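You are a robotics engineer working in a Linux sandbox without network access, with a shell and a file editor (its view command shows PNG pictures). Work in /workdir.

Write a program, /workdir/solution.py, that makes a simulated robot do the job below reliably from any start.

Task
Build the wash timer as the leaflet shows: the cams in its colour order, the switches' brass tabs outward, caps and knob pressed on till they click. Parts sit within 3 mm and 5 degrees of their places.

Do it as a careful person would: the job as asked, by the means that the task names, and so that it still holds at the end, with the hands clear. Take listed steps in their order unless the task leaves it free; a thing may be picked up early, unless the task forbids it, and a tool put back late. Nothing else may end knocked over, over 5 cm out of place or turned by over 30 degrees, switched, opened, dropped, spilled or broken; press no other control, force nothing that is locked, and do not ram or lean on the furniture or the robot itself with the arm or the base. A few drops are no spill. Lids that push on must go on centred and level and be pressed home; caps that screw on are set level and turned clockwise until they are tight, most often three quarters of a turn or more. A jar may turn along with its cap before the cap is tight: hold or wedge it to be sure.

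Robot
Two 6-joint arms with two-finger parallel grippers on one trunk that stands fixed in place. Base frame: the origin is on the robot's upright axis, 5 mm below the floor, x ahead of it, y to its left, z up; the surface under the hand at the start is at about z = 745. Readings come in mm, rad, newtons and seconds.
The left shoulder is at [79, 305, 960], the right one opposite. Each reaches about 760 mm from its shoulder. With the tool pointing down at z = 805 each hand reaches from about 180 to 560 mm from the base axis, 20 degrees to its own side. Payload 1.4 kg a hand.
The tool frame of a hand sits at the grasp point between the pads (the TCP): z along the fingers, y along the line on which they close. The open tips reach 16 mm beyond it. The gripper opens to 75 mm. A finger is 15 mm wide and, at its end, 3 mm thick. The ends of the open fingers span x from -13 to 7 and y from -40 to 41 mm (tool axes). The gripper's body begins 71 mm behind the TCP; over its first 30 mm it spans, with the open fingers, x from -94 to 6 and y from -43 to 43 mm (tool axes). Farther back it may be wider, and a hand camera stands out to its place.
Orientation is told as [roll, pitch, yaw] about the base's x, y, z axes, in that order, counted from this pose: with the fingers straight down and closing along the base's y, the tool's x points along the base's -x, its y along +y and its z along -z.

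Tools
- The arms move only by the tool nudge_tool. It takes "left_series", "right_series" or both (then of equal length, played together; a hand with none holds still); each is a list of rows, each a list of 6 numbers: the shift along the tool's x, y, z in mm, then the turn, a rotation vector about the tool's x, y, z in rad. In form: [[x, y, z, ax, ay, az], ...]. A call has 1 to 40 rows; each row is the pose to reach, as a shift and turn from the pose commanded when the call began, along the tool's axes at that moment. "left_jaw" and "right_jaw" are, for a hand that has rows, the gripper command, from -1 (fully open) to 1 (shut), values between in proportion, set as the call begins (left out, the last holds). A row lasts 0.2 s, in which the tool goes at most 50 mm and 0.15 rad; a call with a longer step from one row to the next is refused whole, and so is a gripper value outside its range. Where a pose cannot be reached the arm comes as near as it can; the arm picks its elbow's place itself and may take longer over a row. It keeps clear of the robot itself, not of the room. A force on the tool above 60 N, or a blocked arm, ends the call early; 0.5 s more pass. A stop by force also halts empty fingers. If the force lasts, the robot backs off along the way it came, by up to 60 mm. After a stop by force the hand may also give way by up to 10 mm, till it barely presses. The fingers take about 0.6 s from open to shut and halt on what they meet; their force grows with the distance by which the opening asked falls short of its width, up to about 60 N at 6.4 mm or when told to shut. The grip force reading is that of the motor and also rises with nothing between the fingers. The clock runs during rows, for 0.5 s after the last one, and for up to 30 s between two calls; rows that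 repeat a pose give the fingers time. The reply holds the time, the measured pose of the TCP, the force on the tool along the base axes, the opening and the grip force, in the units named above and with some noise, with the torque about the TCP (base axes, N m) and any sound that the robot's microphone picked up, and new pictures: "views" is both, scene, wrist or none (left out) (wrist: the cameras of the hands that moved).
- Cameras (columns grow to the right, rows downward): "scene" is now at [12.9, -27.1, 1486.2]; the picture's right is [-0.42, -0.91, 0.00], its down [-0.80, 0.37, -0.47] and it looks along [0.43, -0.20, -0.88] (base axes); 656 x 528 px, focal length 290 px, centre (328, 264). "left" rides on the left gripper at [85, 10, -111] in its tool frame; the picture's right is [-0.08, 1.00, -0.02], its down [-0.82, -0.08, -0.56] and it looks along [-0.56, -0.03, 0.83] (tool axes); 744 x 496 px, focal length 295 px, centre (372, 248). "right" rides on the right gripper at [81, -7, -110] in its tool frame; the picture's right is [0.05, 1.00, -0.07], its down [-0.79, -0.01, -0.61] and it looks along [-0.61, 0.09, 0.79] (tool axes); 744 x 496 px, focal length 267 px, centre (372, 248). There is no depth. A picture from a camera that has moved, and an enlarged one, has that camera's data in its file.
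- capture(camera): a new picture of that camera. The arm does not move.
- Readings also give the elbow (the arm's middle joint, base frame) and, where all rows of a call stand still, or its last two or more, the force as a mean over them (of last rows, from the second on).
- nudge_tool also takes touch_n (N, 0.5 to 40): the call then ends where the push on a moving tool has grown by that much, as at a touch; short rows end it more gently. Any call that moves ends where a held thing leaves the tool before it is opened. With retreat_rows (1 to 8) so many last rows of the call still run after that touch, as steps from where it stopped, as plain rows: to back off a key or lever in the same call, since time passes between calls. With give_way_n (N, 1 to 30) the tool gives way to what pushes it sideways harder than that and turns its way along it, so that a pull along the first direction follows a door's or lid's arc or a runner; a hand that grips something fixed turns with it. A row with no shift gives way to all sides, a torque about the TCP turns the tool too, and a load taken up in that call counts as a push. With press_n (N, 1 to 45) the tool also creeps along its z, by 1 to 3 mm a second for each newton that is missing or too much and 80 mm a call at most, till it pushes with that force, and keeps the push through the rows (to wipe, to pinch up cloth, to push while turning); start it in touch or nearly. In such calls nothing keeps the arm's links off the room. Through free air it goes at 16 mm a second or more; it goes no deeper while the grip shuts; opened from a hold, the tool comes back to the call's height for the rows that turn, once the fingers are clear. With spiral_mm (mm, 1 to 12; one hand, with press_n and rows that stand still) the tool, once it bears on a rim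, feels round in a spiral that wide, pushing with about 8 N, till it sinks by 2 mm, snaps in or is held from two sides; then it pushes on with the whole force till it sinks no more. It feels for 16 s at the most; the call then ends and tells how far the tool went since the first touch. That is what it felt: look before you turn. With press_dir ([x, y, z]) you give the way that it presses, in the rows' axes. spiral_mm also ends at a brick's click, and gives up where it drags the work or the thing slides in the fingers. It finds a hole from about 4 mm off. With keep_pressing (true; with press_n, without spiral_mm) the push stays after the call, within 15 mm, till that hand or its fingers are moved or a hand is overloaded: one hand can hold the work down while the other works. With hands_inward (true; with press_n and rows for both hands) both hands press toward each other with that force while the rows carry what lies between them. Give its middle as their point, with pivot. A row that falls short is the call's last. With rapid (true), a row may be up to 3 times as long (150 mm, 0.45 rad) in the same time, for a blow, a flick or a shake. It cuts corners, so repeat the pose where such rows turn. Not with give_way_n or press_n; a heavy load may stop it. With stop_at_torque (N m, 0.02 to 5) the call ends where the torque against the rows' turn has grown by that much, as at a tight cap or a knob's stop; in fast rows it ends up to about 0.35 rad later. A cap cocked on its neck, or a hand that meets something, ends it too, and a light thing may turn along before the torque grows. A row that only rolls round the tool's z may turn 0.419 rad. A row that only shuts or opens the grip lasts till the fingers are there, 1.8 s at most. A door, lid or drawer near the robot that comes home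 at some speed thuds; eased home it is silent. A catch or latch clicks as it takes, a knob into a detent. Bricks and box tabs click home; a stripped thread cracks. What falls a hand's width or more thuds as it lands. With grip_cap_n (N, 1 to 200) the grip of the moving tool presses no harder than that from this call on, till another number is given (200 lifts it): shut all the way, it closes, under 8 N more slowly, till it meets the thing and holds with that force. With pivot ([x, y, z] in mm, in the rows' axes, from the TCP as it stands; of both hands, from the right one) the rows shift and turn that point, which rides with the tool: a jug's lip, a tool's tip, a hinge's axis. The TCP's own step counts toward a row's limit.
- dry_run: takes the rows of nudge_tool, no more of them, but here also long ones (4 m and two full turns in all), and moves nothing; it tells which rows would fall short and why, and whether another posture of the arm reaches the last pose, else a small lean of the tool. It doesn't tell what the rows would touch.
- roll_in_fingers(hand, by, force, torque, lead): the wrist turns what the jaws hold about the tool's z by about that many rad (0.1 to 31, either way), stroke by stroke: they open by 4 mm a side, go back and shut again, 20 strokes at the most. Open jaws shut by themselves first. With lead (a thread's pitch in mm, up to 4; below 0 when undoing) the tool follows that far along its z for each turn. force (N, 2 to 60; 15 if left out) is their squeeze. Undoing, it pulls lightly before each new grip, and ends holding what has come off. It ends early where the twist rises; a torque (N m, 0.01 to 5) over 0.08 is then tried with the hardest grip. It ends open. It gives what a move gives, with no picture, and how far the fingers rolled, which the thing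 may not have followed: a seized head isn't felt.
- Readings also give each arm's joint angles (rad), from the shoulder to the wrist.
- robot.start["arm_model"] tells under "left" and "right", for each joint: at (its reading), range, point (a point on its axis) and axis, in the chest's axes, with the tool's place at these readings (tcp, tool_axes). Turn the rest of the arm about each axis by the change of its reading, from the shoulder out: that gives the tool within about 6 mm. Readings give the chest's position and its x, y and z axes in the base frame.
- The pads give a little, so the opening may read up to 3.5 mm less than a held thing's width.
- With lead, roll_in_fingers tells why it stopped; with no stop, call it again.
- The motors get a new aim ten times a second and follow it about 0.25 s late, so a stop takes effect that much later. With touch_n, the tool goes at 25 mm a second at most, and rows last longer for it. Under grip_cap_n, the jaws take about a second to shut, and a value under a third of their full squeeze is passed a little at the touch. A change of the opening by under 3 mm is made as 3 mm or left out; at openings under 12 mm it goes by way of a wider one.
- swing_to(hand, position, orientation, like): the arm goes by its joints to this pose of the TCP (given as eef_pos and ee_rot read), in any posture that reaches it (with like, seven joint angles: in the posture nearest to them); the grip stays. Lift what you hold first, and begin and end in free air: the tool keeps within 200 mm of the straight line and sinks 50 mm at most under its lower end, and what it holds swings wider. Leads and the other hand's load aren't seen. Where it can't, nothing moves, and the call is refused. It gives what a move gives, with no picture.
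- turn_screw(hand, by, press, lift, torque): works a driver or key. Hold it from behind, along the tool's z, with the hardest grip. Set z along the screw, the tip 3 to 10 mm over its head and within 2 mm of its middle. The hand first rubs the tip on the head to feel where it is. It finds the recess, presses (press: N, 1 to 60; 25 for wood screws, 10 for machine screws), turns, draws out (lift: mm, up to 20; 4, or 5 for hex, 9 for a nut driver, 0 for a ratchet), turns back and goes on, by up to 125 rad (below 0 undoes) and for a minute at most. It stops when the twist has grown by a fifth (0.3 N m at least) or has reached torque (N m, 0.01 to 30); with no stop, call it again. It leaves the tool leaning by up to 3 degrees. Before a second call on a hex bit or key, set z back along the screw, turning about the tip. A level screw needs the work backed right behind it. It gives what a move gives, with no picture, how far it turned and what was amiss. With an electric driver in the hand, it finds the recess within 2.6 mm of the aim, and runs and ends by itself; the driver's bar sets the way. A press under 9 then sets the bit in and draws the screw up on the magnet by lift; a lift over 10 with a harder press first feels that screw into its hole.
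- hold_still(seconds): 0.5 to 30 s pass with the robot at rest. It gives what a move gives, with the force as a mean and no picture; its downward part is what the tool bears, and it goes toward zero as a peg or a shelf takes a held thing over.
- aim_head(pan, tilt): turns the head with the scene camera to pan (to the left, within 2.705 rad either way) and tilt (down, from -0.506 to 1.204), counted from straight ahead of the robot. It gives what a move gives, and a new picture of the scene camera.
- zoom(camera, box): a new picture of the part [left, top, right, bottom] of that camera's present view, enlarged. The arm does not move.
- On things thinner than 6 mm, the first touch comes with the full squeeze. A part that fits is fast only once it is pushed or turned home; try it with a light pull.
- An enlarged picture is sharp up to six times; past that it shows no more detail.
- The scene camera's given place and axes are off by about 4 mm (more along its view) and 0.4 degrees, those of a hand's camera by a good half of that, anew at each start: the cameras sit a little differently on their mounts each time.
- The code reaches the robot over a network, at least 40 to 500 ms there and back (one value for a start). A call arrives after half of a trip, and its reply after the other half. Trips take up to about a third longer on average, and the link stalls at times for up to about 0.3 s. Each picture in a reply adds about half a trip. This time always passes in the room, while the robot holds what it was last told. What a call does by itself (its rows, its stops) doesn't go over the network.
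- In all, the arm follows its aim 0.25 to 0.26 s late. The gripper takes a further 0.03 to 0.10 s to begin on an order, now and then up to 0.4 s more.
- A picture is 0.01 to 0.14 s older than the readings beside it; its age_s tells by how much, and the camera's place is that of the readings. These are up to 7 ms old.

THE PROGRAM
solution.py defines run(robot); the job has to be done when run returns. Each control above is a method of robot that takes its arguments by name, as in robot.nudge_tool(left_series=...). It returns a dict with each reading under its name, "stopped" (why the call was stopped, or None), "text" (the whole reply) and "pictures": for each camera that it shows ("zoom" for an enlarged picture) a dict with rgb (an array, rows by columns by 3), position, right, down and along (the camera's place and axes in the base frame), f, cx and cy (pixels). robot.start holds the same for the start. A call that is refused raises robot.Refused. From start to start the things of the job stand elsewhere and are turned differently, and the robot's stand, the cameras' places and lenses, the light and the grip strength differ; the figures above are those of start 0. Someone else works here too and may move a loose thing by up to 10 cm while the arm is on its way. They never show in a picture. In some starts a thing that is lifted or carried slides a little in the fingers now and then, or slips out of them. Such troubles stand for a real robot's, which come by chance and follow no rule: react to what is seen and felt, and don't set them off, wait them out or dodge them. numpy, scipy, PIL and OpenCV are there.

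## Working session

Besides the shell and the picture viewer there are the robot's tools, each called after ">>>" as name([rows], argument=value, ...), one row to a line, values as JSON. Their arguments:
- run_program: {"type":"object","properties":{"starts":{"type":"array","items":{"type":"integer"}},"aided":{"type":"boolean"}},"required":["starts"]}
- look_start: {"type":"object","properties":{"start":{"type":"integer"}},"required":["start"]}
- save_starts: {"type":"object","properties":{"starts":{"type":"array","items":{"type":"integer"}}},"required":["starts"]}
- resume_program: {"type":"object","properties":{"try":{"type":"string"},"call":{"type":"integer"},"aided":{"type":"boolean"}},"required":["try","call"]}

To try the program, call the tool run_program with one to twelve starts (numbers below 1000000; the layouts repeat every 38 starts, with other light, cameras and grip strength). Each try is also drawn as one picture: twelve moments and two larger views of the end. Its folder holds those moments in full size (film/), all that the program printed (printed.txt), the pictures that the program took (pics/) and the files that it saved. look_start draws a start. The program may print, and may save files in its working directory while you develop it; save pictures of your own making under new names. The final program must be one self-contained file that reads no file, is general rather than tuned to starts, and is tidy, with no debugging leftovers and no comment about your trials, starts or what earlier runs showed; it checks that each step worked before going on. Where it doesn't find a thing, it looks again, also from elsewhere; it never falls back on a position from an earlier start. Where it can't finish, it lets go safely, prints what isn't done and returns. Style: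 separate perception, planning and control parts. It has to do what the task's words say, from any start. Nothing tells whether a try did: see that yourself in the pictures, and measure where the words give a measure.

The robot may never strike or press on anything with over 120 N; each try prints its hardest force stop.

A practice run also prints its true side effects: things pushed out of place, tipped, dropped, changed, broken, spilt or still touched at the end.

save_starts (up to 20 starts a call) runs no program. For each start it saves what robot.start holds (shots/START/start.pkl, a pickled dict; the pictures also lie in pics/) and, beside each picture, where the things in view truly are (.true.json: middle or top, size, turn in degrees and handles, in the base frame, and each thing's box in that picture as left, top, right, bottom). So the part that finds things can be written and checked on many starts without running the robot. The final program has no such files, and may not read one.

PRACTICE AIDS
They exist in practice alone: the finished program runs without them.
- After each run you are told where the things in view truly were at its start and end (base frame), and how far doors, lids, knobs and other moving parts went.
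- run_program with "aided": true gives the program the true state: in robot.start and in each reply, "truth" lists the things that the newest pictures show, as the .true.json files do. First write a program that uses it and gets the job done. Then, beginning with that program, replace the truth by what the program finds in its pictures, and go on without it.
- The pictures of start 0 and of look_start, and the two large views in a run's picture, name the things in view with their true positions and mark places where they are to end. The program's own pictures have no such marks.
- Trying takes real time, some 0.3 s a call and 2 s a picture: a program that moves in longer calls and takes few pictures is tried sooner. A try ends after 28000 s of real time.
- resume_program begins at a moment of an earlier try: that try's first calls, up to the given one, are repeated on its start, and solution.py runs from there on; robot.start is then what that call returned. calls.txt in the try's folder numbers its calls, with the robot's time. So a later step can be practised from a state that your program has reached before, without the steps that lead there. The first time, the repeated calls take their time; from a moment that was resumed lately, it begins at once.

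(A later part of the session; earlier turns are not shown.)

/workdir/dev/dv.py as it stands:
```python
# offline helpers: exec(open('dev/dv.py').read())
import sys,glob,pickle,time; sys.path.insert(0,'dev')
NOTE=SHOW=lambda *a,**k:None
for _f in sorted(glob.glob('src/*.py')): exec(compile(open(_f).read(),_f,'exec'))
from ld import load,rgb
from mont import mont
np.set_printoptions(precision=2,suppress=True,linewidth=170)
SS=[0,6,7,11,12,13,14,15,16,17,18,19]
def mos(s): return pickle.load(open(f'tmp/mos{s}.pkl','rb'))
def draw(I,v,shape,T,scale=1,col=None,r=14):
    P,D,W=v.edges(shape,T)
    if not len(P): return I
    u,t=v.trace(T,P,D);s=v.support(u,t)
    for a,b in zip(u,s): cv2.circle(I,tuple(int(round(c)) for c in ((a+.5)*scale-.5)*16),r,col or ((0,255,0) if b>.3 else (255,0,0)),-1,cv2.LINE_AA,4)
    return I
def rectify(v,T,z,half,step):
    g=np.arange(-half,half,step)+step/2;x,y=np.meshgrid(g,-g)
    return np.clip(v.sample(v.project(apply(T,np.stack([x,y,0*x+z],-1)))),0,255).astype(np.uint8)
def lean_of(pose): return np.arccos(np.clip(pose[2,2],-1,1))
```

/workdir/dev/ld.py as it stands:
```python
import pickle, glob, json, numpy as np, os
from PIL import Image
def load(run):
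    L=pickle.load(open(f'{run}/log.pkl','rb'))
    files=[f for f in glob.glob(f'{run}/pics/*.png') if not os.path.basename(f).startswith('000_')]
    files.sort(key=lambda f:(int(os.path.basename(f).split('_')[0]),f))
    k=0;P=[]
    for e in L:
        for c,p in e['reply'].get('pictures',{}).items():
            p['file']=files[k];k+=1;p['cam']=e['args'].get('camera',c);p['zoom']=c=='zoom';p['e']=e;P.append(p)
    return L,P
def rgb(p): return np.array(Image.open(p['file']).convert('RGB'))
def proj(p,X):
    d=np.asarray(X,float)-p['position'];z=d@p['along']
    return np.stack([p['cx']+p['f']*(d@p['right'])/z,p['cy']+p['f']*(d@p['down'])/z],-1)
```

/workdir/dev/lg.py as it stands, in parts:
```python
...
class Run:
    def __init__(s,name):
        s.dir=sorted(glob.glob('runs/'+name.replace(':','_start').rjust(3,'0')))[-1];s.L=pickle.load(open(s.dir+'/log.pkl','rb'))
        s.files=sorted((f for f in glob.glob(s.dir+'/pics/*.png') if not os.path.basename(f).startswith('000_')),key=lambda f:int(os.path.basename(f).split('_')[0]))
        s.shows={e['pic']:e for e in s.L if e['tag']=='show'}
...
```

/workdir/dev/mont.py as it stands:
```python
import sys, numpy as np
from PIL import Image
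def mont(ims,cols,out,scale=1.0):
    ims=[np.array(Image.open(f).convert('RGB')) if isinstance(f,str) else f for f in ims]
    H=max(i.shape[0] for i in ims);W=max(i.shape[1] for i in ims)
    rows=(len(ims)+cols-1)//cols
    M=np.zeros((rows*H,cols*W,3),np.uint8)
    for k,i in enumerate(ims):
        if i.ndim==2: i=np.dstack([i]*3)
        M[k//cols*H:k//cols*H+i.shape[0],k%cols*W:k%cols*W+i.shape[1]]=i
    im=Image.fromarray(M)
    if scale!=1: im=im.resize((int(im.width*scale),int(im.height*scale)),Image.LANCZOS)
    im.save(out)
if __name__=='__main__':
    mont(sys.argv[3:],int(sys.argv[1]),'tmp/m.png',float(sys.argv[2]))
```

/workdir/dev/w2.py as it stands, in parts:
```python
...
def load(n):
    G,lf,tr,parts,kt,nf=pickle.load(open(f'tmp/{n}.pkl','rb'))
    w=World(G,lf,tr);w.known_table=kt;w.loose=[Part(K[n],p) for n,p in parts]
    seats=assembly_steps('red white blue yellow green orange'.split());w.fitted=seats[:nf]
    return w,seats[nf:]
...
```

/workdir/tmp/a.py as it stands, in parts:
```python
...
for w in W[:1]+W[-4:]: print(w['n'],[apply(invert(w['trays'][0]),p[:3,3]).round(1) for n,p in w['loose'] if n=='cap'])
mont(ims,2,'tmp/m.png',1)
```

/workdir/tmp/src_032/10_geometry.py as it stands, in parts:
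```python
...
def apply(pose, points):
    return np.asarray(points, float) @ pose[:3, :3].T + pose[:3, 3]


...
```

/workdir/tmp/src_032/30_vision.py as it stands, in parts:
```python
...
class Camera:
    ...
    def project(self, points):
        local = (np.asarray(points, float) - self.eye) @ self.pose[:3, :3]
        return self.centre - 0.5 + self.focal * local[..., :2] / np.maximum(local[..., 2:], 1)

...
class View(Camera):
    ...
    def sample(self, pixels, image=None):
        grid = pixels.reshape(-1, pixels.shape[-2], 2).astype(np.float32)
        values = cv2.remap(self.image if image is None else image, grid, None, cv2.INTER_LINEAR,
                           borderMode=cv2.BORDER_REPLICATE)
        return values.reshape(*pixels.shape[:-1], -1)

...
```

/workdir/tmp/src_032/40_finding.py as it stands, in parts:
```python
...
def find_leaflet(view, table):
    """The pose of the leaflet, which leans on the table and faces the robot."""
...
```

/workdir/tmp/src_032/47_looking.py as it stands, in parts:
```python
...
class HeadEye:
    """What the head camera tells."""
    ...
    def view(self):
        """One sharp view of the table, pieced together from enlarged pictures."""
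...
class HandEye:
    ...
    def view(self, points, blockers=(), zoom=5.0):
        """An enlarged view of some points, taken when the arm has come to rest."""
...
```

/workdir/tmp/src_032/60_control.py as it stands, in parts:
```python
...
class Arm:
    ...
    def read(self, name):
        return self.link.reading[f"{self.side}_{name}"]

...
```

>>> run_program(starts=[28,29,30,31,32,33,34,35,36,37])

```text
start 28: the program ran to its end; ended at 2031 s after 1407 calls; force stops 0; side effects: none; picture: runs/032_start28/film.png
truly, at the start (base frame, mm): timer gearbox middle [451.0, -184.0, 808.0], turned -160.0 degrees; ratchet wheel middle [429.0, 106.0, 754.0], turned -112.0 degrees; red cam middle [630.0, 132.0, 754.0], turned -49.0 degrees; switch block middle [321.0, -361.0, 750.0], turned -128.0 degrees; white cam middle [505.0, 48.0, 754.0], turned -173.0 degrees; switch block middle [408.0, -419.0, 754.0], turned -175.0 degrees; blue cam middle [657.0, 306.0, 750.0], turned -58.0 degrees; switch block middle [395.0, -511.0, 754.0], turned -31.0 degrees; yellow cam middle [540.0, 166.0, 754.0], turned 18.0 degrees; switch block middle [476.0, -385.0, 754.0], turned 103.0 degrees; green cam middle [657.0, 212.0, 754.0], turned 138.0 degrees; switch block middle [454.0, -466.0, 754.0], turned 58.0 degrees; orange cam middle [372.0, 196.0, 750.0], turned -109.0 degrees; switch block middle [458.0, -527.0, 754.0], turned 103.0 degrees; pillar middle [526.0, -343.0, 779.0], turned 80.0 degrees; pillar middle [489.0, -328.0, 779.0], turned -57.0 degrees
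truly, at the end (base frame, mm): timer gearbox middle [431.0, -181.0, 808.0], turned -157.0 degrees; ratchet wheel middle [432.0, -181.0, 788.0], turned -157.0 degrees; white cam middle [432.0, -181.0, 804.0], turned -157.0 degrees; blue cam middle [432.0, -181.0, 812.0], turned -157.0 degrees; switch block middle [386.0, -200.0, 836.0], turned -157.0 degrees; yellow cam middle [432.0, -181.0, 820.0], turned -157.0 degrees; orange cam middle [431.0, -181.0, 836.0], turned -157.0 degrees; pillar middle [512.0, -146.0, 813.0], turned 86.0 degrees; pillar middle [351.0, -215.0, 813.0], turned -152.0 degrees; bridge plate middle [431.0, -180.0, 846.0], turned 23.0 degrees; programme dial middle [431.0, -181.0, 854.0], turned -157.0 degrees; retaining cap middle [350.0, -215.0, 857.0], turned -170.0 degrees; retaining cap middle [512.0, -147.0, 857.0], turned -6.0 degrees; timer knob middle [431.0, -181.0, 867.0], turned 153.0 degrees
The timer is built.

start 29: the program ran to its end; ended at 1938 s after 1334 calls; force stops 0; side effects: none; picture: runs/032_start29/film.png
truly, at the start (base frame, mm): timer gearbox middle [482.0, 79.0, 797.0], turned -74.0 degrees; ratchet wheel middle [427.0, 283.0, 743.0], turned 132.0 degrees; red cam middle [381.0, 353.0, 739.0], turned -163.0 degrees; switch block middle [402.0, -221.0, 743.0], turned 48.0 degrees; white cam middle [398.0, 465.0, 739.0], turned -63.0 degrees; switch block middle [314.0, -274.0, 739.0], turned -64.0 degrees; blue cam middle [510.0, 333.0, 743.0], turned 129.0 degrees; switch block middle [310.0, -157.0, 739.0], turned 25.0 degrees; yellow cam middle [534.0, 267.0, 743.0], turned -88.0 degrees; switch block middle [505.0, -185.0, 743.0], turned -13.0 degrees; green cam middle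 [572.0, 503.0, 739.0], turned -125.0 degrees; switch block middle [499.0, -271.0, 743.0], turned 166.0 degrees; orange cam middle [613.0, 366.0, 743.0], turned -85.0 degrees; switch block middle [471.0, -333.0, 743.0], turned -145.0 degrees; pillar middle [521.0, -139.0, 768.0], turned 169.0 degrees; pillar middle [445.0, -137.0, 768.0], turned -171.0 degrees
truly, at the end (base frame, mm): timer gearbox middle [400.0, 49.0, 797.0], turned -74.0 degrees; ratchet wheel middle [400.0, 49.0, 777.0], turned -74.0 degrees; red cam middle [400.0, 49.0, 785.0], turned -74.0 degrees; switch block middle [414.0, 1.0, 825.0], turned -74.0 degrees; white cam middle [400.0, 49.0, 793.0], turned -74.0 degrees; blue cam middle [400.0, 49.0, 801.0], turned -73.0 degrees; switch block middle [414.0, 1.0, 801.0], turned -74.0 degrees; yellow cam middle [400.0, 49.0, 809.0], turned -74.0 degrees; switch block middle [414.0, 1.0, 809.0], turned -74.0 degrees; green cam middle [400.0, 49.0, 817.0], turned -73.0 degrees; switch block middle [414.0, 1.0, 785.0], turned -74.0 degrees; switch block middle [414.0, 1.0, 817.0], turned -74.0 degrees; pillar middle [375.0, 134.0, 802.0], turned 98.0 degrees; pillar middle [424.0, -35.0, 802.0], turned -139.0 degrees; bridge plate middle [400.0, 50.0, 835.0], turned -74.0 degrees; programme dial middle [400.0, 49.0, 843.0], turned -74.0 degrees
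The timer is built.

start 30: the program ran to its end; ended at 2063 s after 1337 calls; force stops 0; side effects: none; picture: runs/032_start30/film.png
truly, at the start (base frame, mm): timer gearbox middle [509.0, -16.0, 803.0], turned -89.0 degrees; ratchet wheel middle [466.0, 324.0, 749.0], turned 0.0 degrees; red cam middle [429.0, 417.0, 745.0], turned -46.0 degrees; switch block middle [399.0, -290.0, 749.0], turned 54.0 degrees; white cam middle [648.0, 231.0, 749.0], turned -168.0 degrees; switch block middle [415.0, -373.0, 749.0], turned 143.0 degrees; blue cam middle [377.0, 254.0, 745.0], turned -48.0 degrees; switch block middle [440.0, -425.0, 749.0], turned 71.0 degrees; yellow cam middle [452.0, 141.0, 749.0], turned -10.0 degrees; switch block middle [489.0, -287.0, 749.0], turned 47.0 degrees; green cam middle [544.0, 148.0, 749.0], turned -103.0 degrees; switch block middle [309.0, -407.0, 745.0], turned 33.0 degrees; orange cam middle [580.0, 260.0, 749.0], turned 33.0 degrees; switch block middle [498.0, -373.0, 749.0], turned 166.0 degrees; pillar middle [501.0, -209.0, 774.0], turned 12.0 degrees; pillar middle [438.0, -236.0, 774.0], turned -54.0 degrees
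truly, at the end (base frame, mm): timer gearbox middle [465.0, -56.0, 803.0], turned -77.0 degrees; ratchet wheel middle [465.0, -57.0, 783.0], turned -77.0 degrees; red cam middle [465.0, -57.0, 791.0], turned -76.0 degrees; white cam middle [465.0, -56.0, 799.0], turned -76.0 degrees; blue cam middle [466.0, -56.0, 807.0], turned -76.0 degrees; yellow cam middle [466.0, -56.0, 815.0], turned -77.0 degrees; switch block middle [477.0, -105.0, 831.0], turned -77.0 degrees; green cam middle [466.0, -56.0, 823.0], turned -76.0 degrees; pillar middle [445.0, 30.0, 808.0], turned 65.0 degrees; pillar middle [486.0, -142.0, 808.0], turned -43.0 degrees; bridge plate middle [465.0, -56.0, 841.0], turned -77.0 degrees; programme dial middle [465.0, -56.0, 849.0], turned -78.0 degrees; retaining cap middle [445.0, 29.0, 852.0], turned 29.0 degrees; retaining cap middle [485.0, -142.0, 852.0], turned -3.0 degrees; timer knob middle [465.0, -56.0, 862.0], turned -170.0 degrees
The timer is built.

start 31: the program ran to its end; ended at 2111 s after 1446 calls; force stops 0; side effects: none; picture: runs/032_start31/film.png
truly, at the start (base frame, mm): timer gearbox middle [329.0, -209.0, 802.0], turned -29.0 degrees; ratchet wheel middle [368.0, 152.0, 748.0], turned 176.0 degrees; red cam middle [574.0, 233.0, 744.0], turned 30.0 degrees; white cam middle [359.0, 0.0, 748.0], turned -142.0 degrees; switch block middle [302.0, -460.0, 748.0], turned 123.0 degrees; blue cam middle [428.0, 14.0, 748.0], turned -177.0 degrees; switch block middle [261.0, -536.0, 748.0], turned 47.0 degrees; yellow cam middle [452.0, 89.0, 748.0], turned -150.0 degrees; switch block middle [384.0, -406.0, 748.0], turned -159.0 degrees; green cam middle [383.0, 255.0, 744.0], turned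 -165.0 degrees; switch block middle [339.0, -500.0, 748.0], turned 167.0 degrees; orange cam middle [293.0, 173.0, 744.0], turned 81.0 degrees; switch block middle [186.0, -471.0, 744.0], turned -15.0 degrees; pillar middle [426.0, -362.0, 773.0], turned 180.0 degrees; pillar middle [355.0, -345.0, 773.0], turned 130.0 degrees; bridge plate middle [483.0, -462.0, 748.0], turned 74.0 degrees
truly, at the end (base frame, mm): timer gearbox middle [329.0, -209.0, 802.0], turned -29.0 degrees; ratchet wheel middle [329.0, -209.0, 782.0], turned -29.0 degrees; red cam middle [329.0, -209.0, 790.0], turned -28.0 degrees; white cam middle [330.0, -209.0, 798.0], turned -29.0 degrees; switch block middle [373.0, -233.0, 798.0], turned -30.0 degrees; blue cam middle [330.0, -209.0, 806.0], turned -29.0 degrees; yellow cam middle [329.0, -208.0, 814.0], turned -29.0 degrees; switch block middle [373.0, -233.0, 806.0], turned -30.0 degrees; green cam middle [329.0, -209.0, 822.0], turned -29.0 degrees; switch block middle [373.0, -233.0, 790.0], turned -29.0 degrees; orange cam middle [329.0, -209.0, 830.0], turned -29.0 degrees; switch block middle [373.0, -233.0, 830.0], turned -29.0 degrees; pillar middle [407.0, -252.0, 807.0], turned 153.0 degrees; pillar middle [253.0, -166.0, 807.0], turned -136.0 degrees; bridge plate middle [329.0, -209.0, 840.0], turned -30.0 degrees; programme dial middle [329.0, -209.0, 848.0], turned -29.0 degrees
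The timer is built.

start 32: the program ran to its end; ended at 1764 s after 1180 calls; force stops 0; side effects: none; picture: runs/032_start32/film.png
truly, at the start (base frame, mm): timer gearbox middle [421.0, -70.0, 799.0], turned -167.0 degrees; ratchet wheel middle [502.0, 99.0, 745.0], turned 168.0 degrees; red cam middle [557.0, 205.0, 745.0], turned -127.0 degrees; switch block middle [493.0, -446.0, 745.0], turned -132.0 degrees; white cam middle [303.0, 120.0, 741.0], turned 14.0 degrees; switch block middle [387.0, -404.0, 741.0], turned 113.0 degrees; blue cam middle [415.0, 356.0, 741.0], turned 173.0 degrees; switch block middle [401.0, -472.0, 741.0], turned -27.0 degrees; yellow cam middle [410.0, 73.0, 745.0], turned 79.0 degrees; switch block middle [538.0, -369.0, 745.0], turned 9.0 degrees; green cam middle [524.0, 261.0, 745.0], turned -108.0 degrees; switch block middle [582.0, -432.0, 745.0], turned -153.0 degrees; orange cam middle [489.0, 374.0, 741.0], turned 114.0 degrees; switch block middle [537.0, -475.0, 745.0], turned -34.0 degrees; pillar middle [522.0, -267.0, 770.0], turned -151.0 degrees; pillar middle [480.0, -282.0, 770.0], turned -60.0 degrees
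truly, at the end (base frame, mm): timer gearbox middle [421.0, -70.0, 799.0], turned -167.0 degrees; ratchet wheel middle [421.0, -70.0, 779.0], turned -167.0 degrees; white cam middle [420.0, -70.0, 795.0], turned -167.0 degrees; blue cam middle [421.0, -70.0, 803.0], turned -167.0 degrees; yellow cam middle [421.0, -70.0, 811.0], turned -167.0 degrees; orange cam middle [421.0, -70.0, 827.0], turned -166.0 degrees; switch block middle [372.0, -81.0, 827.0], turned -167.0 degrees; pillar middle [334.0, -89.0, 804.0], turned -56.0 degrees; bridge plate middle [421.0, -70.0, 837.0], turned -167.0 degrees; programme dial middle [420.0, -70.0, 845.0], turned -167.0 degrees; retaining cap middle [335.0, -89.0, 848.0], turned -121.0 degrees; retaining cap middle [506.0, -50.0, 848.0], turned 67.0 degrees; timer knob middle [421.0, -70.0, 858.0], turned 15.0 degrees
The timer is built.

start 33: the program ran to its end; ended at 2016 s after 1210 calls; force stops 0; side effects: none; picture: runs/032_start33/film.png
truly, at the start (base frame, mm): timer gearbox middle [411.0, -264.0, 811.0], turned 103.0 degrees; ratchet wheel middle [460.0, 94.0, 757.0], turned -92.0 degrees; red cam middle [465.0, 2.0, 757.0], turned 0.0 degrees; switch block middle [385.0, -486.0, 757.0], turned 10.0 degrees; white cam middle [377.0, 93.0, 753.0], turned 50.0 degrees; switch block middle [392.0, -573.0, 757.0], turned -20.0 degrees; blue cam middle [539.0, -45.0, 757.0], turned 43.0 degrees; switch block middle [401.0, -626.0, 757.0], turned -95.0 degrees; yellow cam middle [635.0, 114.0, 757.0], turned -27.0 degrees; switch block middle [311.0, -502.0, 753.0], turned 154.0 degrees; green cam middle [486.0, -76.0, 757.0], turned -67.0 degrees; switch block middle [472.0, -513.0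, 757.0], turned 131.0 degrees; orange cam middle [381.0, 171.0, 753.0], turned -154.0 degrees; switch block middle [470.0, -621.0, 757.0], turned 4.0 degrees; pillar middle [487.0, -450.0, 782.0], turned 156.0 degrees; pillar middle [444.0, -463.0, 782.0], turned -178.0 degrees
truly, at the end (base frame, mm): timer gearbox middle [411.0, -264.0, 811.0], turned 103.0 degrees; ratchet wheel middle [411.0, -264.0, 791.0], turned 103.0 degrees; red cam middle [411.0, -264.0, 799.0], turned 103.0 degrees; switch block middle [399.0, -216.0, 815.0], turned 103.0 degrees; white cam middle [411.0, -264.0, 807.0], turned 103.0 degrees; blue cam middle [410.0, -264.0, 815.0], turned 104.0 degrees; switch block middle [399.0, -215.0, 839.0], turned 103.0 degrees; green cam middle [411.0, -264.0, 831.0], turned 104.0 degrees; switch block middle [399.0, -216.0, 799.0], turned 103.0 degrees; orange cam middle [410.0, -264.0, 839.0], turned 103.0 degrees; switch block middle [399.0, -215.0, 823.0], turned 103.0 degrees; pillar middle [432.0, -349.0, 816.0], turned 81.0 degrees; pillar middle [390.0, -179.0, 816.0], turned -90.0 degrees; bridge plate middle [411.0, -263.0, 849.0], turned 104.0 degrees; programme dial middle [410.0, -264.0, 857.0], turned 103.0 degrees; retaining cap middle [390.0, -178.0, 860.0], turned -169.0 degrees
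The timer is built.

start 34: the program ran to its end; ended at 2648 s after 1613 calls; force stops 0; side effects: none; picture: runs/032_start34/film.png
truly, at the start (base frame, mm): timer gearbox middle [488.0, -42.0, 805.0], turned -146.0 degrees; ratchet wheel middle [485.0, 137.0, 751.0], turned 152.0 degrees; red cam middle [404.0, 121.0, 751.0], turned -58.0 degrees; switch block middle [421.0, -393.0, 747.0], turned -90.0 degrees; white cam middle [305.0, 319.0, 747.0], turned -143.0 degrees; switch block middle [502.0, -351.0, 751.0], turned -30.0 degrees; blue cam middle [316.0, 178.0, 747.0], turned 122.0 degrees; switch block middle [412.0, -302.0, 747.0], turned 85.0 degrees; yellow cam middle [396.0, 231.0, 751.0], turned -58.0 degrees; switch block middle [570.0, -273.0, 751.0], turned -168.0 degrees; green cam middle [533.0, 250.0, 751.0], turned -176.0 degrees; switch block middle [608.0, -356.0, 751.0], turned -1.0 degrees; orange cam middle [377.0, 374.0, 747.0], turned 179.0 degrees; switch block middle [426.0, -457.0, 747.0], turned -137.0 degrees; pillar middle [603.0, -253.0, 776.0], turned 12.0 degrees; pillar middle [525.0, -238.0, 776.0], turned -63.0 degrees
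truly, at the end (base frame, mm): timer gearbox middle [458.0, -43.0, 805.0], turned -101.0 degrees; ratchet wheel middle [458.0, -43.0, 785.0], turned -101.0 degrees; red cam middle [458.0, -43.0, 793.0], turned -101.0 degrees; white cam middle [458.0, -43.0, 801.0], turned -101.0 degrees; switch block middle [449.0, -92.0, 817.0], turned -101.0 degrees; blue cam middle [458.0, -43.0, 809.0], turned -101.0 degrees; switch block middle [448.0, -92.0, 801.0], turned -100.0 degrees; yellow cam middle [458.0, -43.0, 817.0], turned -101.0 degrees; switch block middle [449.0, -92.0, 833.0], turned -100.0 degrees; green cam middle [458.0, -43.0, 825.0], turned -101.0 degrees; switch block middle [448.0, -92.0, 825.0], turned -102.0 degrees; orange cam middle [458.0, -43.0, 833.0], turned -101.0 degrees; pillar middle [474.0, 44.0, 810.0], turned -5.0 degrees; pillar middle [441.0, -130.0, 810.0], turned 177.0 degrees; bridge plate middle [458.0, -43.0, 843.0], turned -101.0 degrees; programme dial middle [458.0, -43.0, 851.0], turned -101.0 degrees
The timer is built.

start 35: the program ran to its end; ended at 1732 s after 1296 calls; force stops 0; side effects: none; picture: runs/032_start35/film.png
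truly, at the start (base frame, mm): timer gearbox middle [433.0, -222.0, 796.0], turned -25.0 degrees; ratchet wheel middle [465.0, -25.0, 742.0], turned -74.0 degrees; red cam middle [546.0, -33.0, 742.0], turned 144.0 degrees; switch block middle [377.0, -455.0, 742.0], turned -12.0 degrees; white cam middle [580.0, 224.0, 738.0], turned -9.0 degrees; switch block middle [269.0, -518.0, 738.0], turned -121.0 degrees; blue cam middle [460.0, 137.0, 742.0], turned 132.0 degrees; switch block middle [353.0, -606.0, 742.0], turned 94.0 degrees; yellow cam middle [625.0, 23.0, 742.0], turned -37.0 degrees; switch block middle [446.0, -451.0, 742.0], turned -94.0 degrees; green cam middle [527.0, 47.0, 742.0], turned -49.0 degrees; switch block middle [479.0, -505.0, 742.0], turned -155.0 degrees; orange cam middle [489.0, 227.0, 738.0], turned 71.0 degrees; switch block middle [410.0, -578.0, 742.0], turned -40.0 degrees; pillar middle [457.0, -391.0, 767.0], turned -14.0 degrees; pillar middle [433.0, -413.0, 767.0], turned -64.0 degrees
truly, at the end (base frame, mm): timer gearbox middle [434.0, -221.0, 796.0], turned -24.0 degrees; ratchet wheel middle [434.0, -221.0, 776.0], turned -25.0 degrees; red cam middle [434.0, -221.0, 784.0], turned -25.0 degrees; blue cam middle [434.0, -221.0, 800.0], turned -24.0 degrees; yellow cam middle [434.0, -220.0, 808.0], turned -24.0 degrees; green cam middle [434.0, -220.0, 816.0], turned -24.0 degrees; orange cam middle [434.0, -221.0, 824.0], turned -24.0 degrees; pillar middle [353.0, -184.0, 801.0], turned -88.0 degrees; bridge plate middle [433.0, -221.0, 834.0], turned 156.0 degrees; programme dial middle [434.0, -221.0, 842.0], turned -25.0 degrees; retaining cap middle [354.0, -184.0, 845.0], turned 4.0 degrees; timer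 knob middle [434.0, -221.0, 855.0], turned -53.0 degrees
The timer is built.

start 36: the program ran to its end; ended at 1924 s after 1312 calls; force stops 0; side effects: none; picture: runs/032_start36/film.png
truly, at the start (base frame, mm): timer gearbox middle [482.0, -185.0, 798.0], turned -30.0 degrees; ratchet wheel middle [435.0, 39.0, 744.0], turned -114.0 degrees; red cam middle [463.0, 299.0, 740.0], turned 113.0 degrees; switch block middle [281.0, -410.0, 740.0], turned 93.0 degrees; white cam middle [541.0, 295.0, 740.0], turned 35.0 degrees; switch block middle [399.0, -463.0, 744.0], turned -129.0 degrees; blue cam middle [595.0, 80.0, 744.0], turned 49.0 degrees; switch block middle [386.0, -525.0, 744.0], turned 135.0 degrees; yellow cam middle [572.0, 199.0, 744.0], turned 149.0 degrees; switch block middle [533.0, -470.0, 744.0], turned 143.0 degrees; green cam middle [494.0, 36.0, 744.0], turned 82.0 degrees; switch block middle [474.0, -477.0, 744.0], turned -64.0 degrees; orange cam middle [343.0, 262.0, 740.0], turned 75.0 degrees; switch block middle [279.0, -512.0, 740.0], turned -121.0 degrees; pillar middle [517.0, -374.0, 769.0], turned 120.0 degrees; pillar middle [462.0, -322.0, 769.0], turned -9.0 degrees
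truly, at the end (base frame, mm): timer gearbox middle [482.0, -185.0, 798.0], turned -30.0 degrees; ratchet wheel middle [482.0, -185.0, 778.0], turned -30.0 degrees; red cam middle [482.0, -185.0, 786.0], turned -30.0 degrees; white cam middle [482.0, -185.0, 794.0], turned -30.0 degrees; blue cam middle [482.0, -185.0, 802.0], turned -30.0 degrees; green cam middle [481.0, -185.0, 818.0], turned -27.0 degrees; orange cam middle [482.0, -185.0, 826.0], turned -30.0 degrees; pillar middle [405.0, -140.0, 803.0], turned -42.0 degrees; bridge plate middle [481.0, -185.0, 836.0], turned 150.0 degrees; programme dial middle [482.0, -185.0, 844.0], turned -31.0 degrees; retaining cap middle [406.0, -141.0, 848.0], turned 23.0 degrees; retaining cap middle [558.0, -229.0, 848.0], turned 81.0 degrees; timer knob middle [482.0, -185.0, 858.0], turned 170.0 degrees
The timer is built.

start 37: the program ran to its end; ended at 1746 s after 1206 calls; force stops 0; side effects: none; picture: runs/032_start37/film.png
truly, at the start (base frame, mm): timer gearbox middle [377.0, -186.0, 800.0], turned -171.0 degrees; ratchet wheel middle [472.0, 48.0, 746.0], turned -33.0 degrees; red cam middle [541.0, 45.0, 746.0], turned -22.0 degrees; switch block middle [327.0, -404.0, 746.0], turned 80.0 degrees; white cam middle [457.0, 233.0, 742.0], turned 2.0 degrees; switch block middle [303.0, -502.0, 746.0], turned -126.0 degrees; blue cam middle [371.0, 132.0, 746.0], turned 98.0 degrees; switch block middle [204.0, -478.0, 742.0], turned -127.0 degrees; yellow cam middle [379.0, 23.0, 746.0], turned -41.0 degrees; switch block middle [192.0, -543.0, 742.0], turned 134.0 degrees; green cam middle [570.0, 158.0, 746.0], turned -46.0 degrees; switch block middle [392.0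, -430.0, 746.0], turned -19.0 degrees; orange cam middle [436.0, -24.0, 746.0], turned -100.0 degrees; switch block middle [385.0, -562.0, 746.0], turned 81.0 degrees; pillar middle [441.0, -401.0, 771.0], turned -122.0 degrees; pillar middle [395.0, -379.0, 771.0], turned -97.0 degrees
truly, at the end (base frame, mm): timer gearbox middle [377.0, -186.0, 800.0], turned -171.0 degrees; ratchet wheel middle [377.0, -186.0, 780.0], turned -171.0 degrees; red cam middle [377.0, -186.0, 788.0], turned -171.0 degrees; switch block middle [328.0, -194.0, 796.0], turned -171.0 degrees; white cam middle [377.0, -186.0, 796.0], turned -171.0 degrees; switch block middle [327.0, -193.0, 788.0], turned -170.0 degrees; blue cam middle [378.0, -186.0, 804.0], turned -171.0 degrees; switch block middle [328.0, -194.0, 820.0], turned -172.0 degrees; yellow cam middle [377.0, -186.0, 812.0], turned -171.0 degrees; switch block middle [327.0, -194.0, 828.0], turned -171.0 degrees; orange cam middle [377.0, -186.0, 828.0], turned -171.0 degrees; switch block middle [328.0, -194.0, 812.0], turned -172.0 degrees; pillar middle [290.0, -199.0, 805.0], turned -18.0 degrees; pillar middle [464.0, -172.0, 805.0], turned -148.0 degrees; bridge plate middle [378.0, -186.0, 838.0], turned 9.0 degrees; programme dial middle [377.0, -186.0, 846.0], turned -171.0 degrees
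The timer is built.
```

```bash
cd /workdir && md5sum solution.py; ls runs/032_start29 runs/032_start29/film; ls runs/032_start29/pics | sort -n | tail -4; for s in 28 29 30 31 32 33 34 35 36 37; do echo "$s: $(cut -d' ' -f4- runs/032_start$s/calls.txt | sort | uniq -c | tr -s ' ' | tr '\n' ';' | cut -c1-300)"; done; echo; for s in 114 90 123 116 115; do echo "030:$s: $(cut -d' ' -f4- runs/030_start$s/calls.txt | sort | uniq -c | tr -s ' ' | tr '\n' ';'| cut -c1-300)"; done; f=$(ls runs/032_start29/pics/*.json | tail -1); cat $f | head -c 600
```

```text
a87fd15b755ca4bade334291831bafed  solution.py
runs/032_start29:
calls.txt
film
film.png
pics
printed.txt
solution.py

runs/032_start29/film:
00_0s.png
01_87s.png
02_195s.png
03_369s.png
04_611s.png
05_795s.png
06_982s.png
07_1200s.png
08_1480s.png
09_1643s.png
10_1812s.png
11_1938s.png
1378_zoom.json
1378_zoom.png
1379_zoom.json
1379_zoom.png
28:  3 aim_head; 39 capture; 1 hold_still; 579 nudge_tool; 4 swing_to; 781 zoom;
29:  35 capture; 2 hold_still; 569 nudge_tool; 2 swing_to; 726 zoom;
30:  32 capture; 9 hold_still; 583 nudge_tool; 6 swing_to; 707 zoom;
31:  6 aim_head; 41 capture; 584 nudge_tool; 2 swing_to; 813 zoom;
32:  31 capture; 6 hold_still; 489 nudge_tool; 2 swing_to; 652 zoom;
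33:  32 capture; 2 hold_still; 503 nudge_tool; 2 swing_to; 671 zoom;
34:  6 aim_head; 42 capture; 10 hold_still; 679 nudge_tool; 4 swing_to; 872 zoom;
35:  35 capture; 1 hold_still; 535 nudge_tool; 4 swing_to; 721 zoom;
36:  35 capture; 1 hold_still; 543 nudge_tool; 4 swing_to; 729 zoom;
37:  33 capture; 3 hold_still; 494 nudge_tool; 3 swing_to; 673 zoom;

030:114:  38 capture; 7 hold_still; 596 nudge_tool; 7 swing_to; 796 zoom;
030:90:  41 capture; 9 hold_still; 661 nudge_tool; 4 swing_to; 838 zoom;
030:123:  33 capture; 5 hold_still; 517 nudge_tool; 4 swing_to; 691 zoom;
030:116:  35 capture; 4 hold_still; 534 nudge_tool; 2 swing_to; 719 zoom;
030:115:  31 capture; 4 hold_still; 470 nudge_tool; 4 swing_to; 644 zoom;
{"position": [233.4, -33.4, 919.1], "right": [-0.195, 0.9807, -0.0159], "down": [0.6546, 0.1422, 0.7424], "along": [0.7303, 0.1344, -0.6698], "f": 1261.7, "cx": 325.3, "cy": 608.1, "age_s": 0.03}
```

```bash
cd /workdir && cat > tmp/v.py <<'E'
exec(open('dev/dv.py').read())
import os,json
from PIL import Image
G={28:(431,-181,808),29:(400,49,797),30:(465,-56,803),31:(329,-209,802),32:(421,-70,799),33:(411,-264,811),34:(458,-43,805),35:(434,-221,796),36:(482,-185,798),37:(377,-186,800)}
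def pic(f):
    q={k:(np.array(v) if isinstance(v,list) else v) for k,v in json.load(open(f[:-3]+'json')).items()};q['rgb']=np.array(Image.open(f).convert('RGB'));return q
def lab(I,t): return cv2.putText(np.ascontiguousarray(I),t,(4,18),0,.6,(255,0,255),2)
ends,leafs,tr=[],[],[]
for s,g in G.items():
    d=f'runs/032_start{s}';C=[l.split() for l in open(d+'/calls.txt')]
    F=sorted((f for f in glob.glob(d+'/pics/*.png') if not os.path.basename(f).startswith('000_')),key=lambda f:int(os.path.basename(f).split('_')[0]))
    P=[i for i,c in enumerate(C) if c[3] in('zoom','capture','aim_head')];assert len(P)==len(F),(s,len(P),len(F))
    file=dict(zip(P,F))
    heads=[i for i,c in enumerate(C[:-12]) if c[3]=='capture' and all(x[3]=='zoom' for x in C[i+1:i+13])]
    class FL:
        def __init__(z,i): z.i=i-1
        def picture(z,cam,box=None): z.i+=1;return pic(file[z.i])
    v=HeadEye(FL(heads[-1])).view();u=v.project(np.array([g],float))[0].astype(int)
    I=np.asarray(v.rgb).astype(np.uint8);I=np.pad(I,((250,250),(250,250),(0,0)))
    ends.append(lab(cv2.resize(I[u[1]+250-215:u[1]+250+215,u[0]+250-215:u[0]+250+215],(360,360),interpolation=cv2.INTER_AREA),str(s)))
    lf=find_leaflet(v,g[2]-62).pose
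    x,y=np.meshgrid(np.arange(-205,205,.55),np.arange(272,92,-.55))
    leafs.append(lab(np.clip(v.sample(v.project(apply(lf,np.stack([x,y,0*x],-1)))),0,255).astype(np.uint8),str(s)))
    sw=[i for i,c in enumerate(C) if c[3]=='swing_to'];print(s,[i+1 for i in sw])
    for i in sw[2:]:
        print('   ',i+1,''.join({'zoom':'z','capture':'C','nudge_tool':'n','swing_to':'S','hold_still':'h','aim_head':'A'}[c[3]] for c in C[i-26:i+6]))
    pickle.dump(file,open(f'tmp/f{s}.pkl','wb'))
mont(ends,5,'tmp/m1.png',1);mont(leafs,2,'tmp/m2.png',1)
E
python3 tmp/v.py
```

```text
Traceback (most recent call last):
  File "/workdir/tmp/v.py", line 19, in <module>
    I=np.asarray(v.rgb).astype(np.uint8);I=np.pad(I,((250,250),(250,250),(0,0)))
                 ^^^^^
AttributeError: 'View' object has no attribute 'rgb'
```

```bash
cd /workdir && python3 - <<'E'
s=open('tmp/v.py').read()
a=s.index("    I=np.asarray(v.rgb)");b=s.index("    lf=find_leaflet")
s=s[:a]+"    ends.append(lab(np.clip(v.sample(np.stack(np.meshgrid(*[np.linspace(-130,130,380)]*2),-1)+u),0,255).astype(np.uint8),str(s)))\n"+s[b:]
open('tmp/v.py','w').write(s)
E
python3 tmp/v.py
```

```text
28 [1, 3, 1098, 1113]
    1098 zzzzzzznznnznznnnnnznnzznnSnCzzz
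    1113 nnnnznnzznnSnCzzzzzzzzzzzzSnnACz
29 [1, 3]
30 [1, 3, 560, 644, 1135, 1158]
    560 nnzznnCzzzzzzzzzzzznznznnnSnCzzz
    644 znznzznnnzznnCzzzzzzzzzzzzSnznzn
    1135 zznznznznznznnzznnnnnnnnnnSnzznn
    1158 nnnSnzznnnnnnCzzzzzzzzzzzzSnnznz
31 [1, 3]
32 [1, 3]
33 [1, 3]
34 [1, 3, 518, 564]
    518 znnnzznnCzzzzzzzzzzzznznznSnCzzz
    564 nnznnzznnnnnnCzzzzzzzzzzzzSnznzn
35 [1, 3, 127, 301]
    127 znnnzznnCzzzzzzzzzzzznznznSnCzzz
    301 znznzznnnzznnCzzzzzzzzzzzzSnznzn
36 [1, 3, 487, 586]
    487 zznnnnnnCzzzzzzzzzzzznznznSnCzzz
    586 nznnzznnnzznnCzzzzzzzzzzzzSnznzn
37 [1, 3, 1117]
    1117 nnzznnnzznnCzzzzzzzzzzzznnSnCzzz
```

View /workdir/tmp/m1.png

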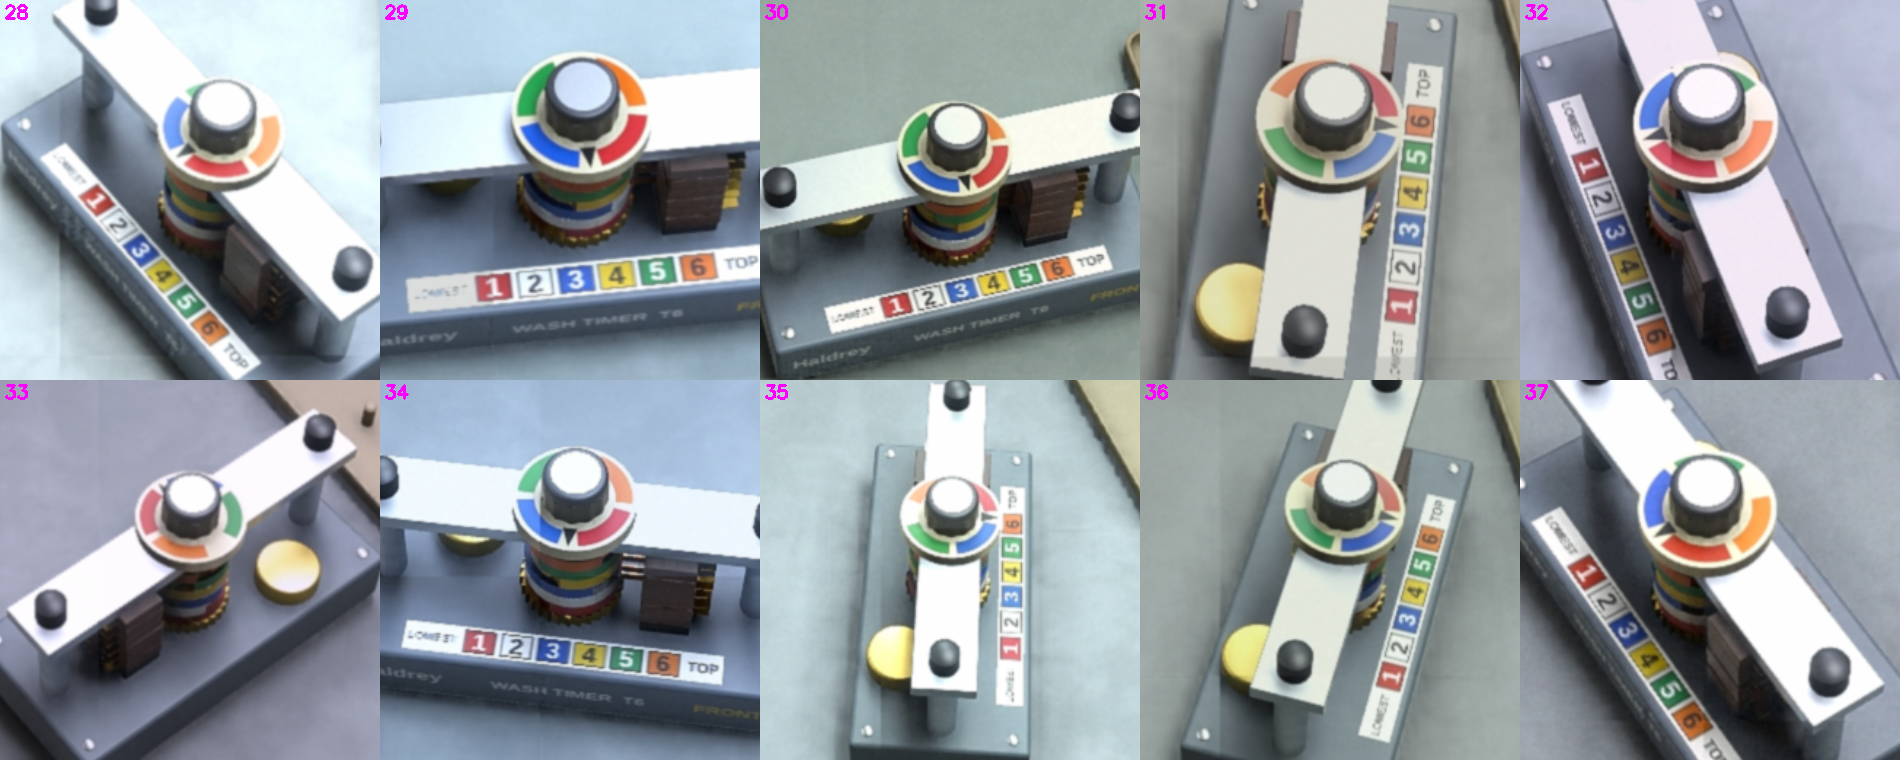

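View /workdir/tmp/m2.png

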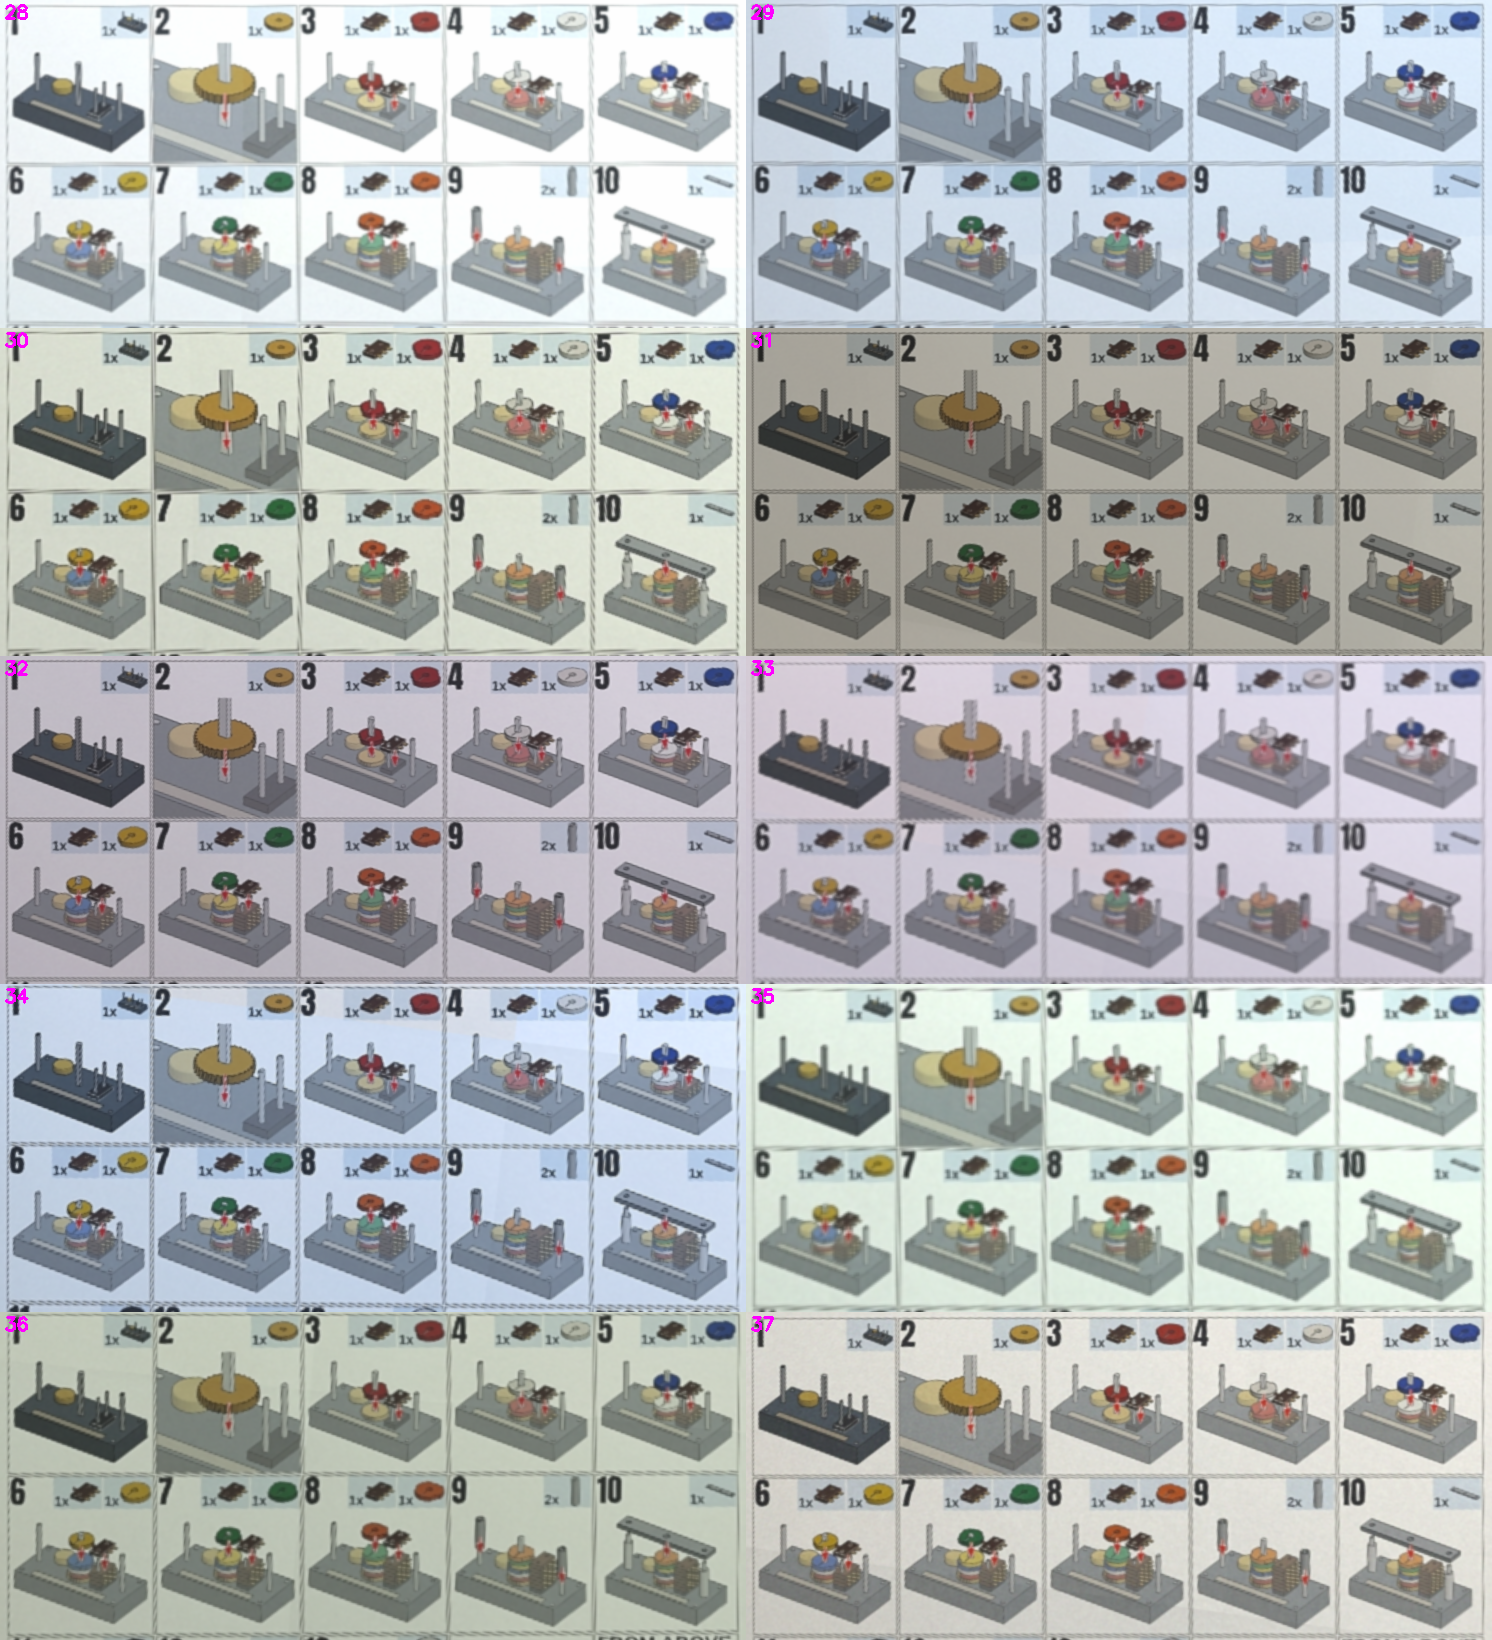

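```bash
cd /workdir && sed -i 's/np.linspace(-130,130,380)/np.linspace(-215,215,300)/' tmp/v.py && python3 tmp/v.py >/dev/null && cat > tmp/w.py <<'E'
exec(open('dev/dv.py').read())
from PIL import Image
ims=[]
for s,n,before,after in ((28,1098,5,1),(30,560,3,0),(34,518,3,0),(35,127,3,0),(36,487,3,0),(30,1135,4,2),(37,1117,0,1)):
    f=pickle.load(open(f'tmp/f{s}.pkl','rb'));ks=sorted(f)
    b=[k for k in ks if k<n-1];sel=(b[-before:] if before else [b[-13]])+[k for k in ks if k>=n-1][:after]
    for k in sel: ims.append(cv2.putText(cv2.resize(np.array(Image.open(f[k]).convert('RGB')),(320,214),interpolation=cv2.INTER_AREA),f'{s}:{k+1}',(4,18),0,.6,(255,0,255),2))
mont(ims,6,'tmp/m.png',1)
E
python3 tmp/w.py; sed -n 1082,1100p runs/032_start28/calls.txt | tr '\n' ';'; echo; sed -n 1112,1140p runs/032_start37/calls.txt | tr '\n' ';'; echo; sed -n 1115,1140p runs/032_start30/calls.txt | tr '\n' ';'
```

```text
1082 1604.9 s nudge_tool;1083 1605.0 s zoom;1084 1607.9 s nudge_tool;1085 1608.0 s zoom;1086 1609.6 s nudge_tool;1087 1611.0 s nudge_tool;1088 1612.8 s nudge_tool;1089 1614.0 s nudge_tool;1090 1615.8 s nudge_tool;1091 1615.9 s zoom;1092 1618.6 s nudge_tool;1093 1622.4 s nudge_tool;1094 1622.5 s zoom;1095 1622.7 s zoom;1096 1625.4 s nudge_tool;1097 1627.0 s nudge_tool;1098 1627.8 s swing_to;1099 1633.0 s nudge_tool;1100 1633.1 s capture;
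1112 1623.2 s zoom;1113 1623.3 s zoom;1114 1623.5 s zoom;1115 1630.9 s nudge_tool;1116 1633.1 s nudge_tool;1117 1634.0 s swing_to;1118 1637.2 s nudge_tool;1119 1637.4 s capture;1120 1637.5 s zoom;1121 1637.8 s zoom;1122 1638.0 s zoom;1123 1638.2 s zoom;1124 1638.3 s zoom;1125 1638.5 s zoom;1126 1638.7 s zoom;1127 1638.9 s zoom;1128 1639.1 s zoom;1129 1639.3 s zoom;1130 1639.5 s zoom;1131 1639.7 s zoom;1132 1650.4 s nudge_tool;1133 1650.5 s zoom;1134 1653.2 s nudge_tool;1135 1653.4 s zoom;1136 1655.8 s nudge_tool;1137 1657.1 s nudge_tool;1138 1658.9 s nudge_tool;1139 1659.0 s zoom;1140 1661.6 s nudge_tool;
1115 1745.9 s nudge_tool;1116 1746.1 s zoom;1117 1747.8 s nudge_tool;1118 1748.0 s zoom;1119 1749.7 s nudge_tool;1120 1749.9 s zoom;1121 1752.2 s nudge_tool;1122 1754.1 s nudge_tool;1123 1754.4 s zoom;1124 1754.7 s zoom;1125 1756.9 s nudge_tool;1126 1758.7 s nudge_tool;1127 1760.5 s nudge_tool;1128 1762.2 s nudge_tool;1129 1763.9 s nudge_tool;1130 1765.6 s nudge_tool;1131 1767.1 s nudge_tool;1132 1768.6 s nudge_tool;1133 1770.1 s nudge_tool;1134 1772.5 s nudge_tool;1135 1773.5 s swing_to;1136 1778.2 s nudge_tool;1137 1778.5 s zoom;1138 1778.9 s zoom;1139 1781.1 s nudge_tool;1140 1783.5 s nudge_tool;
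```

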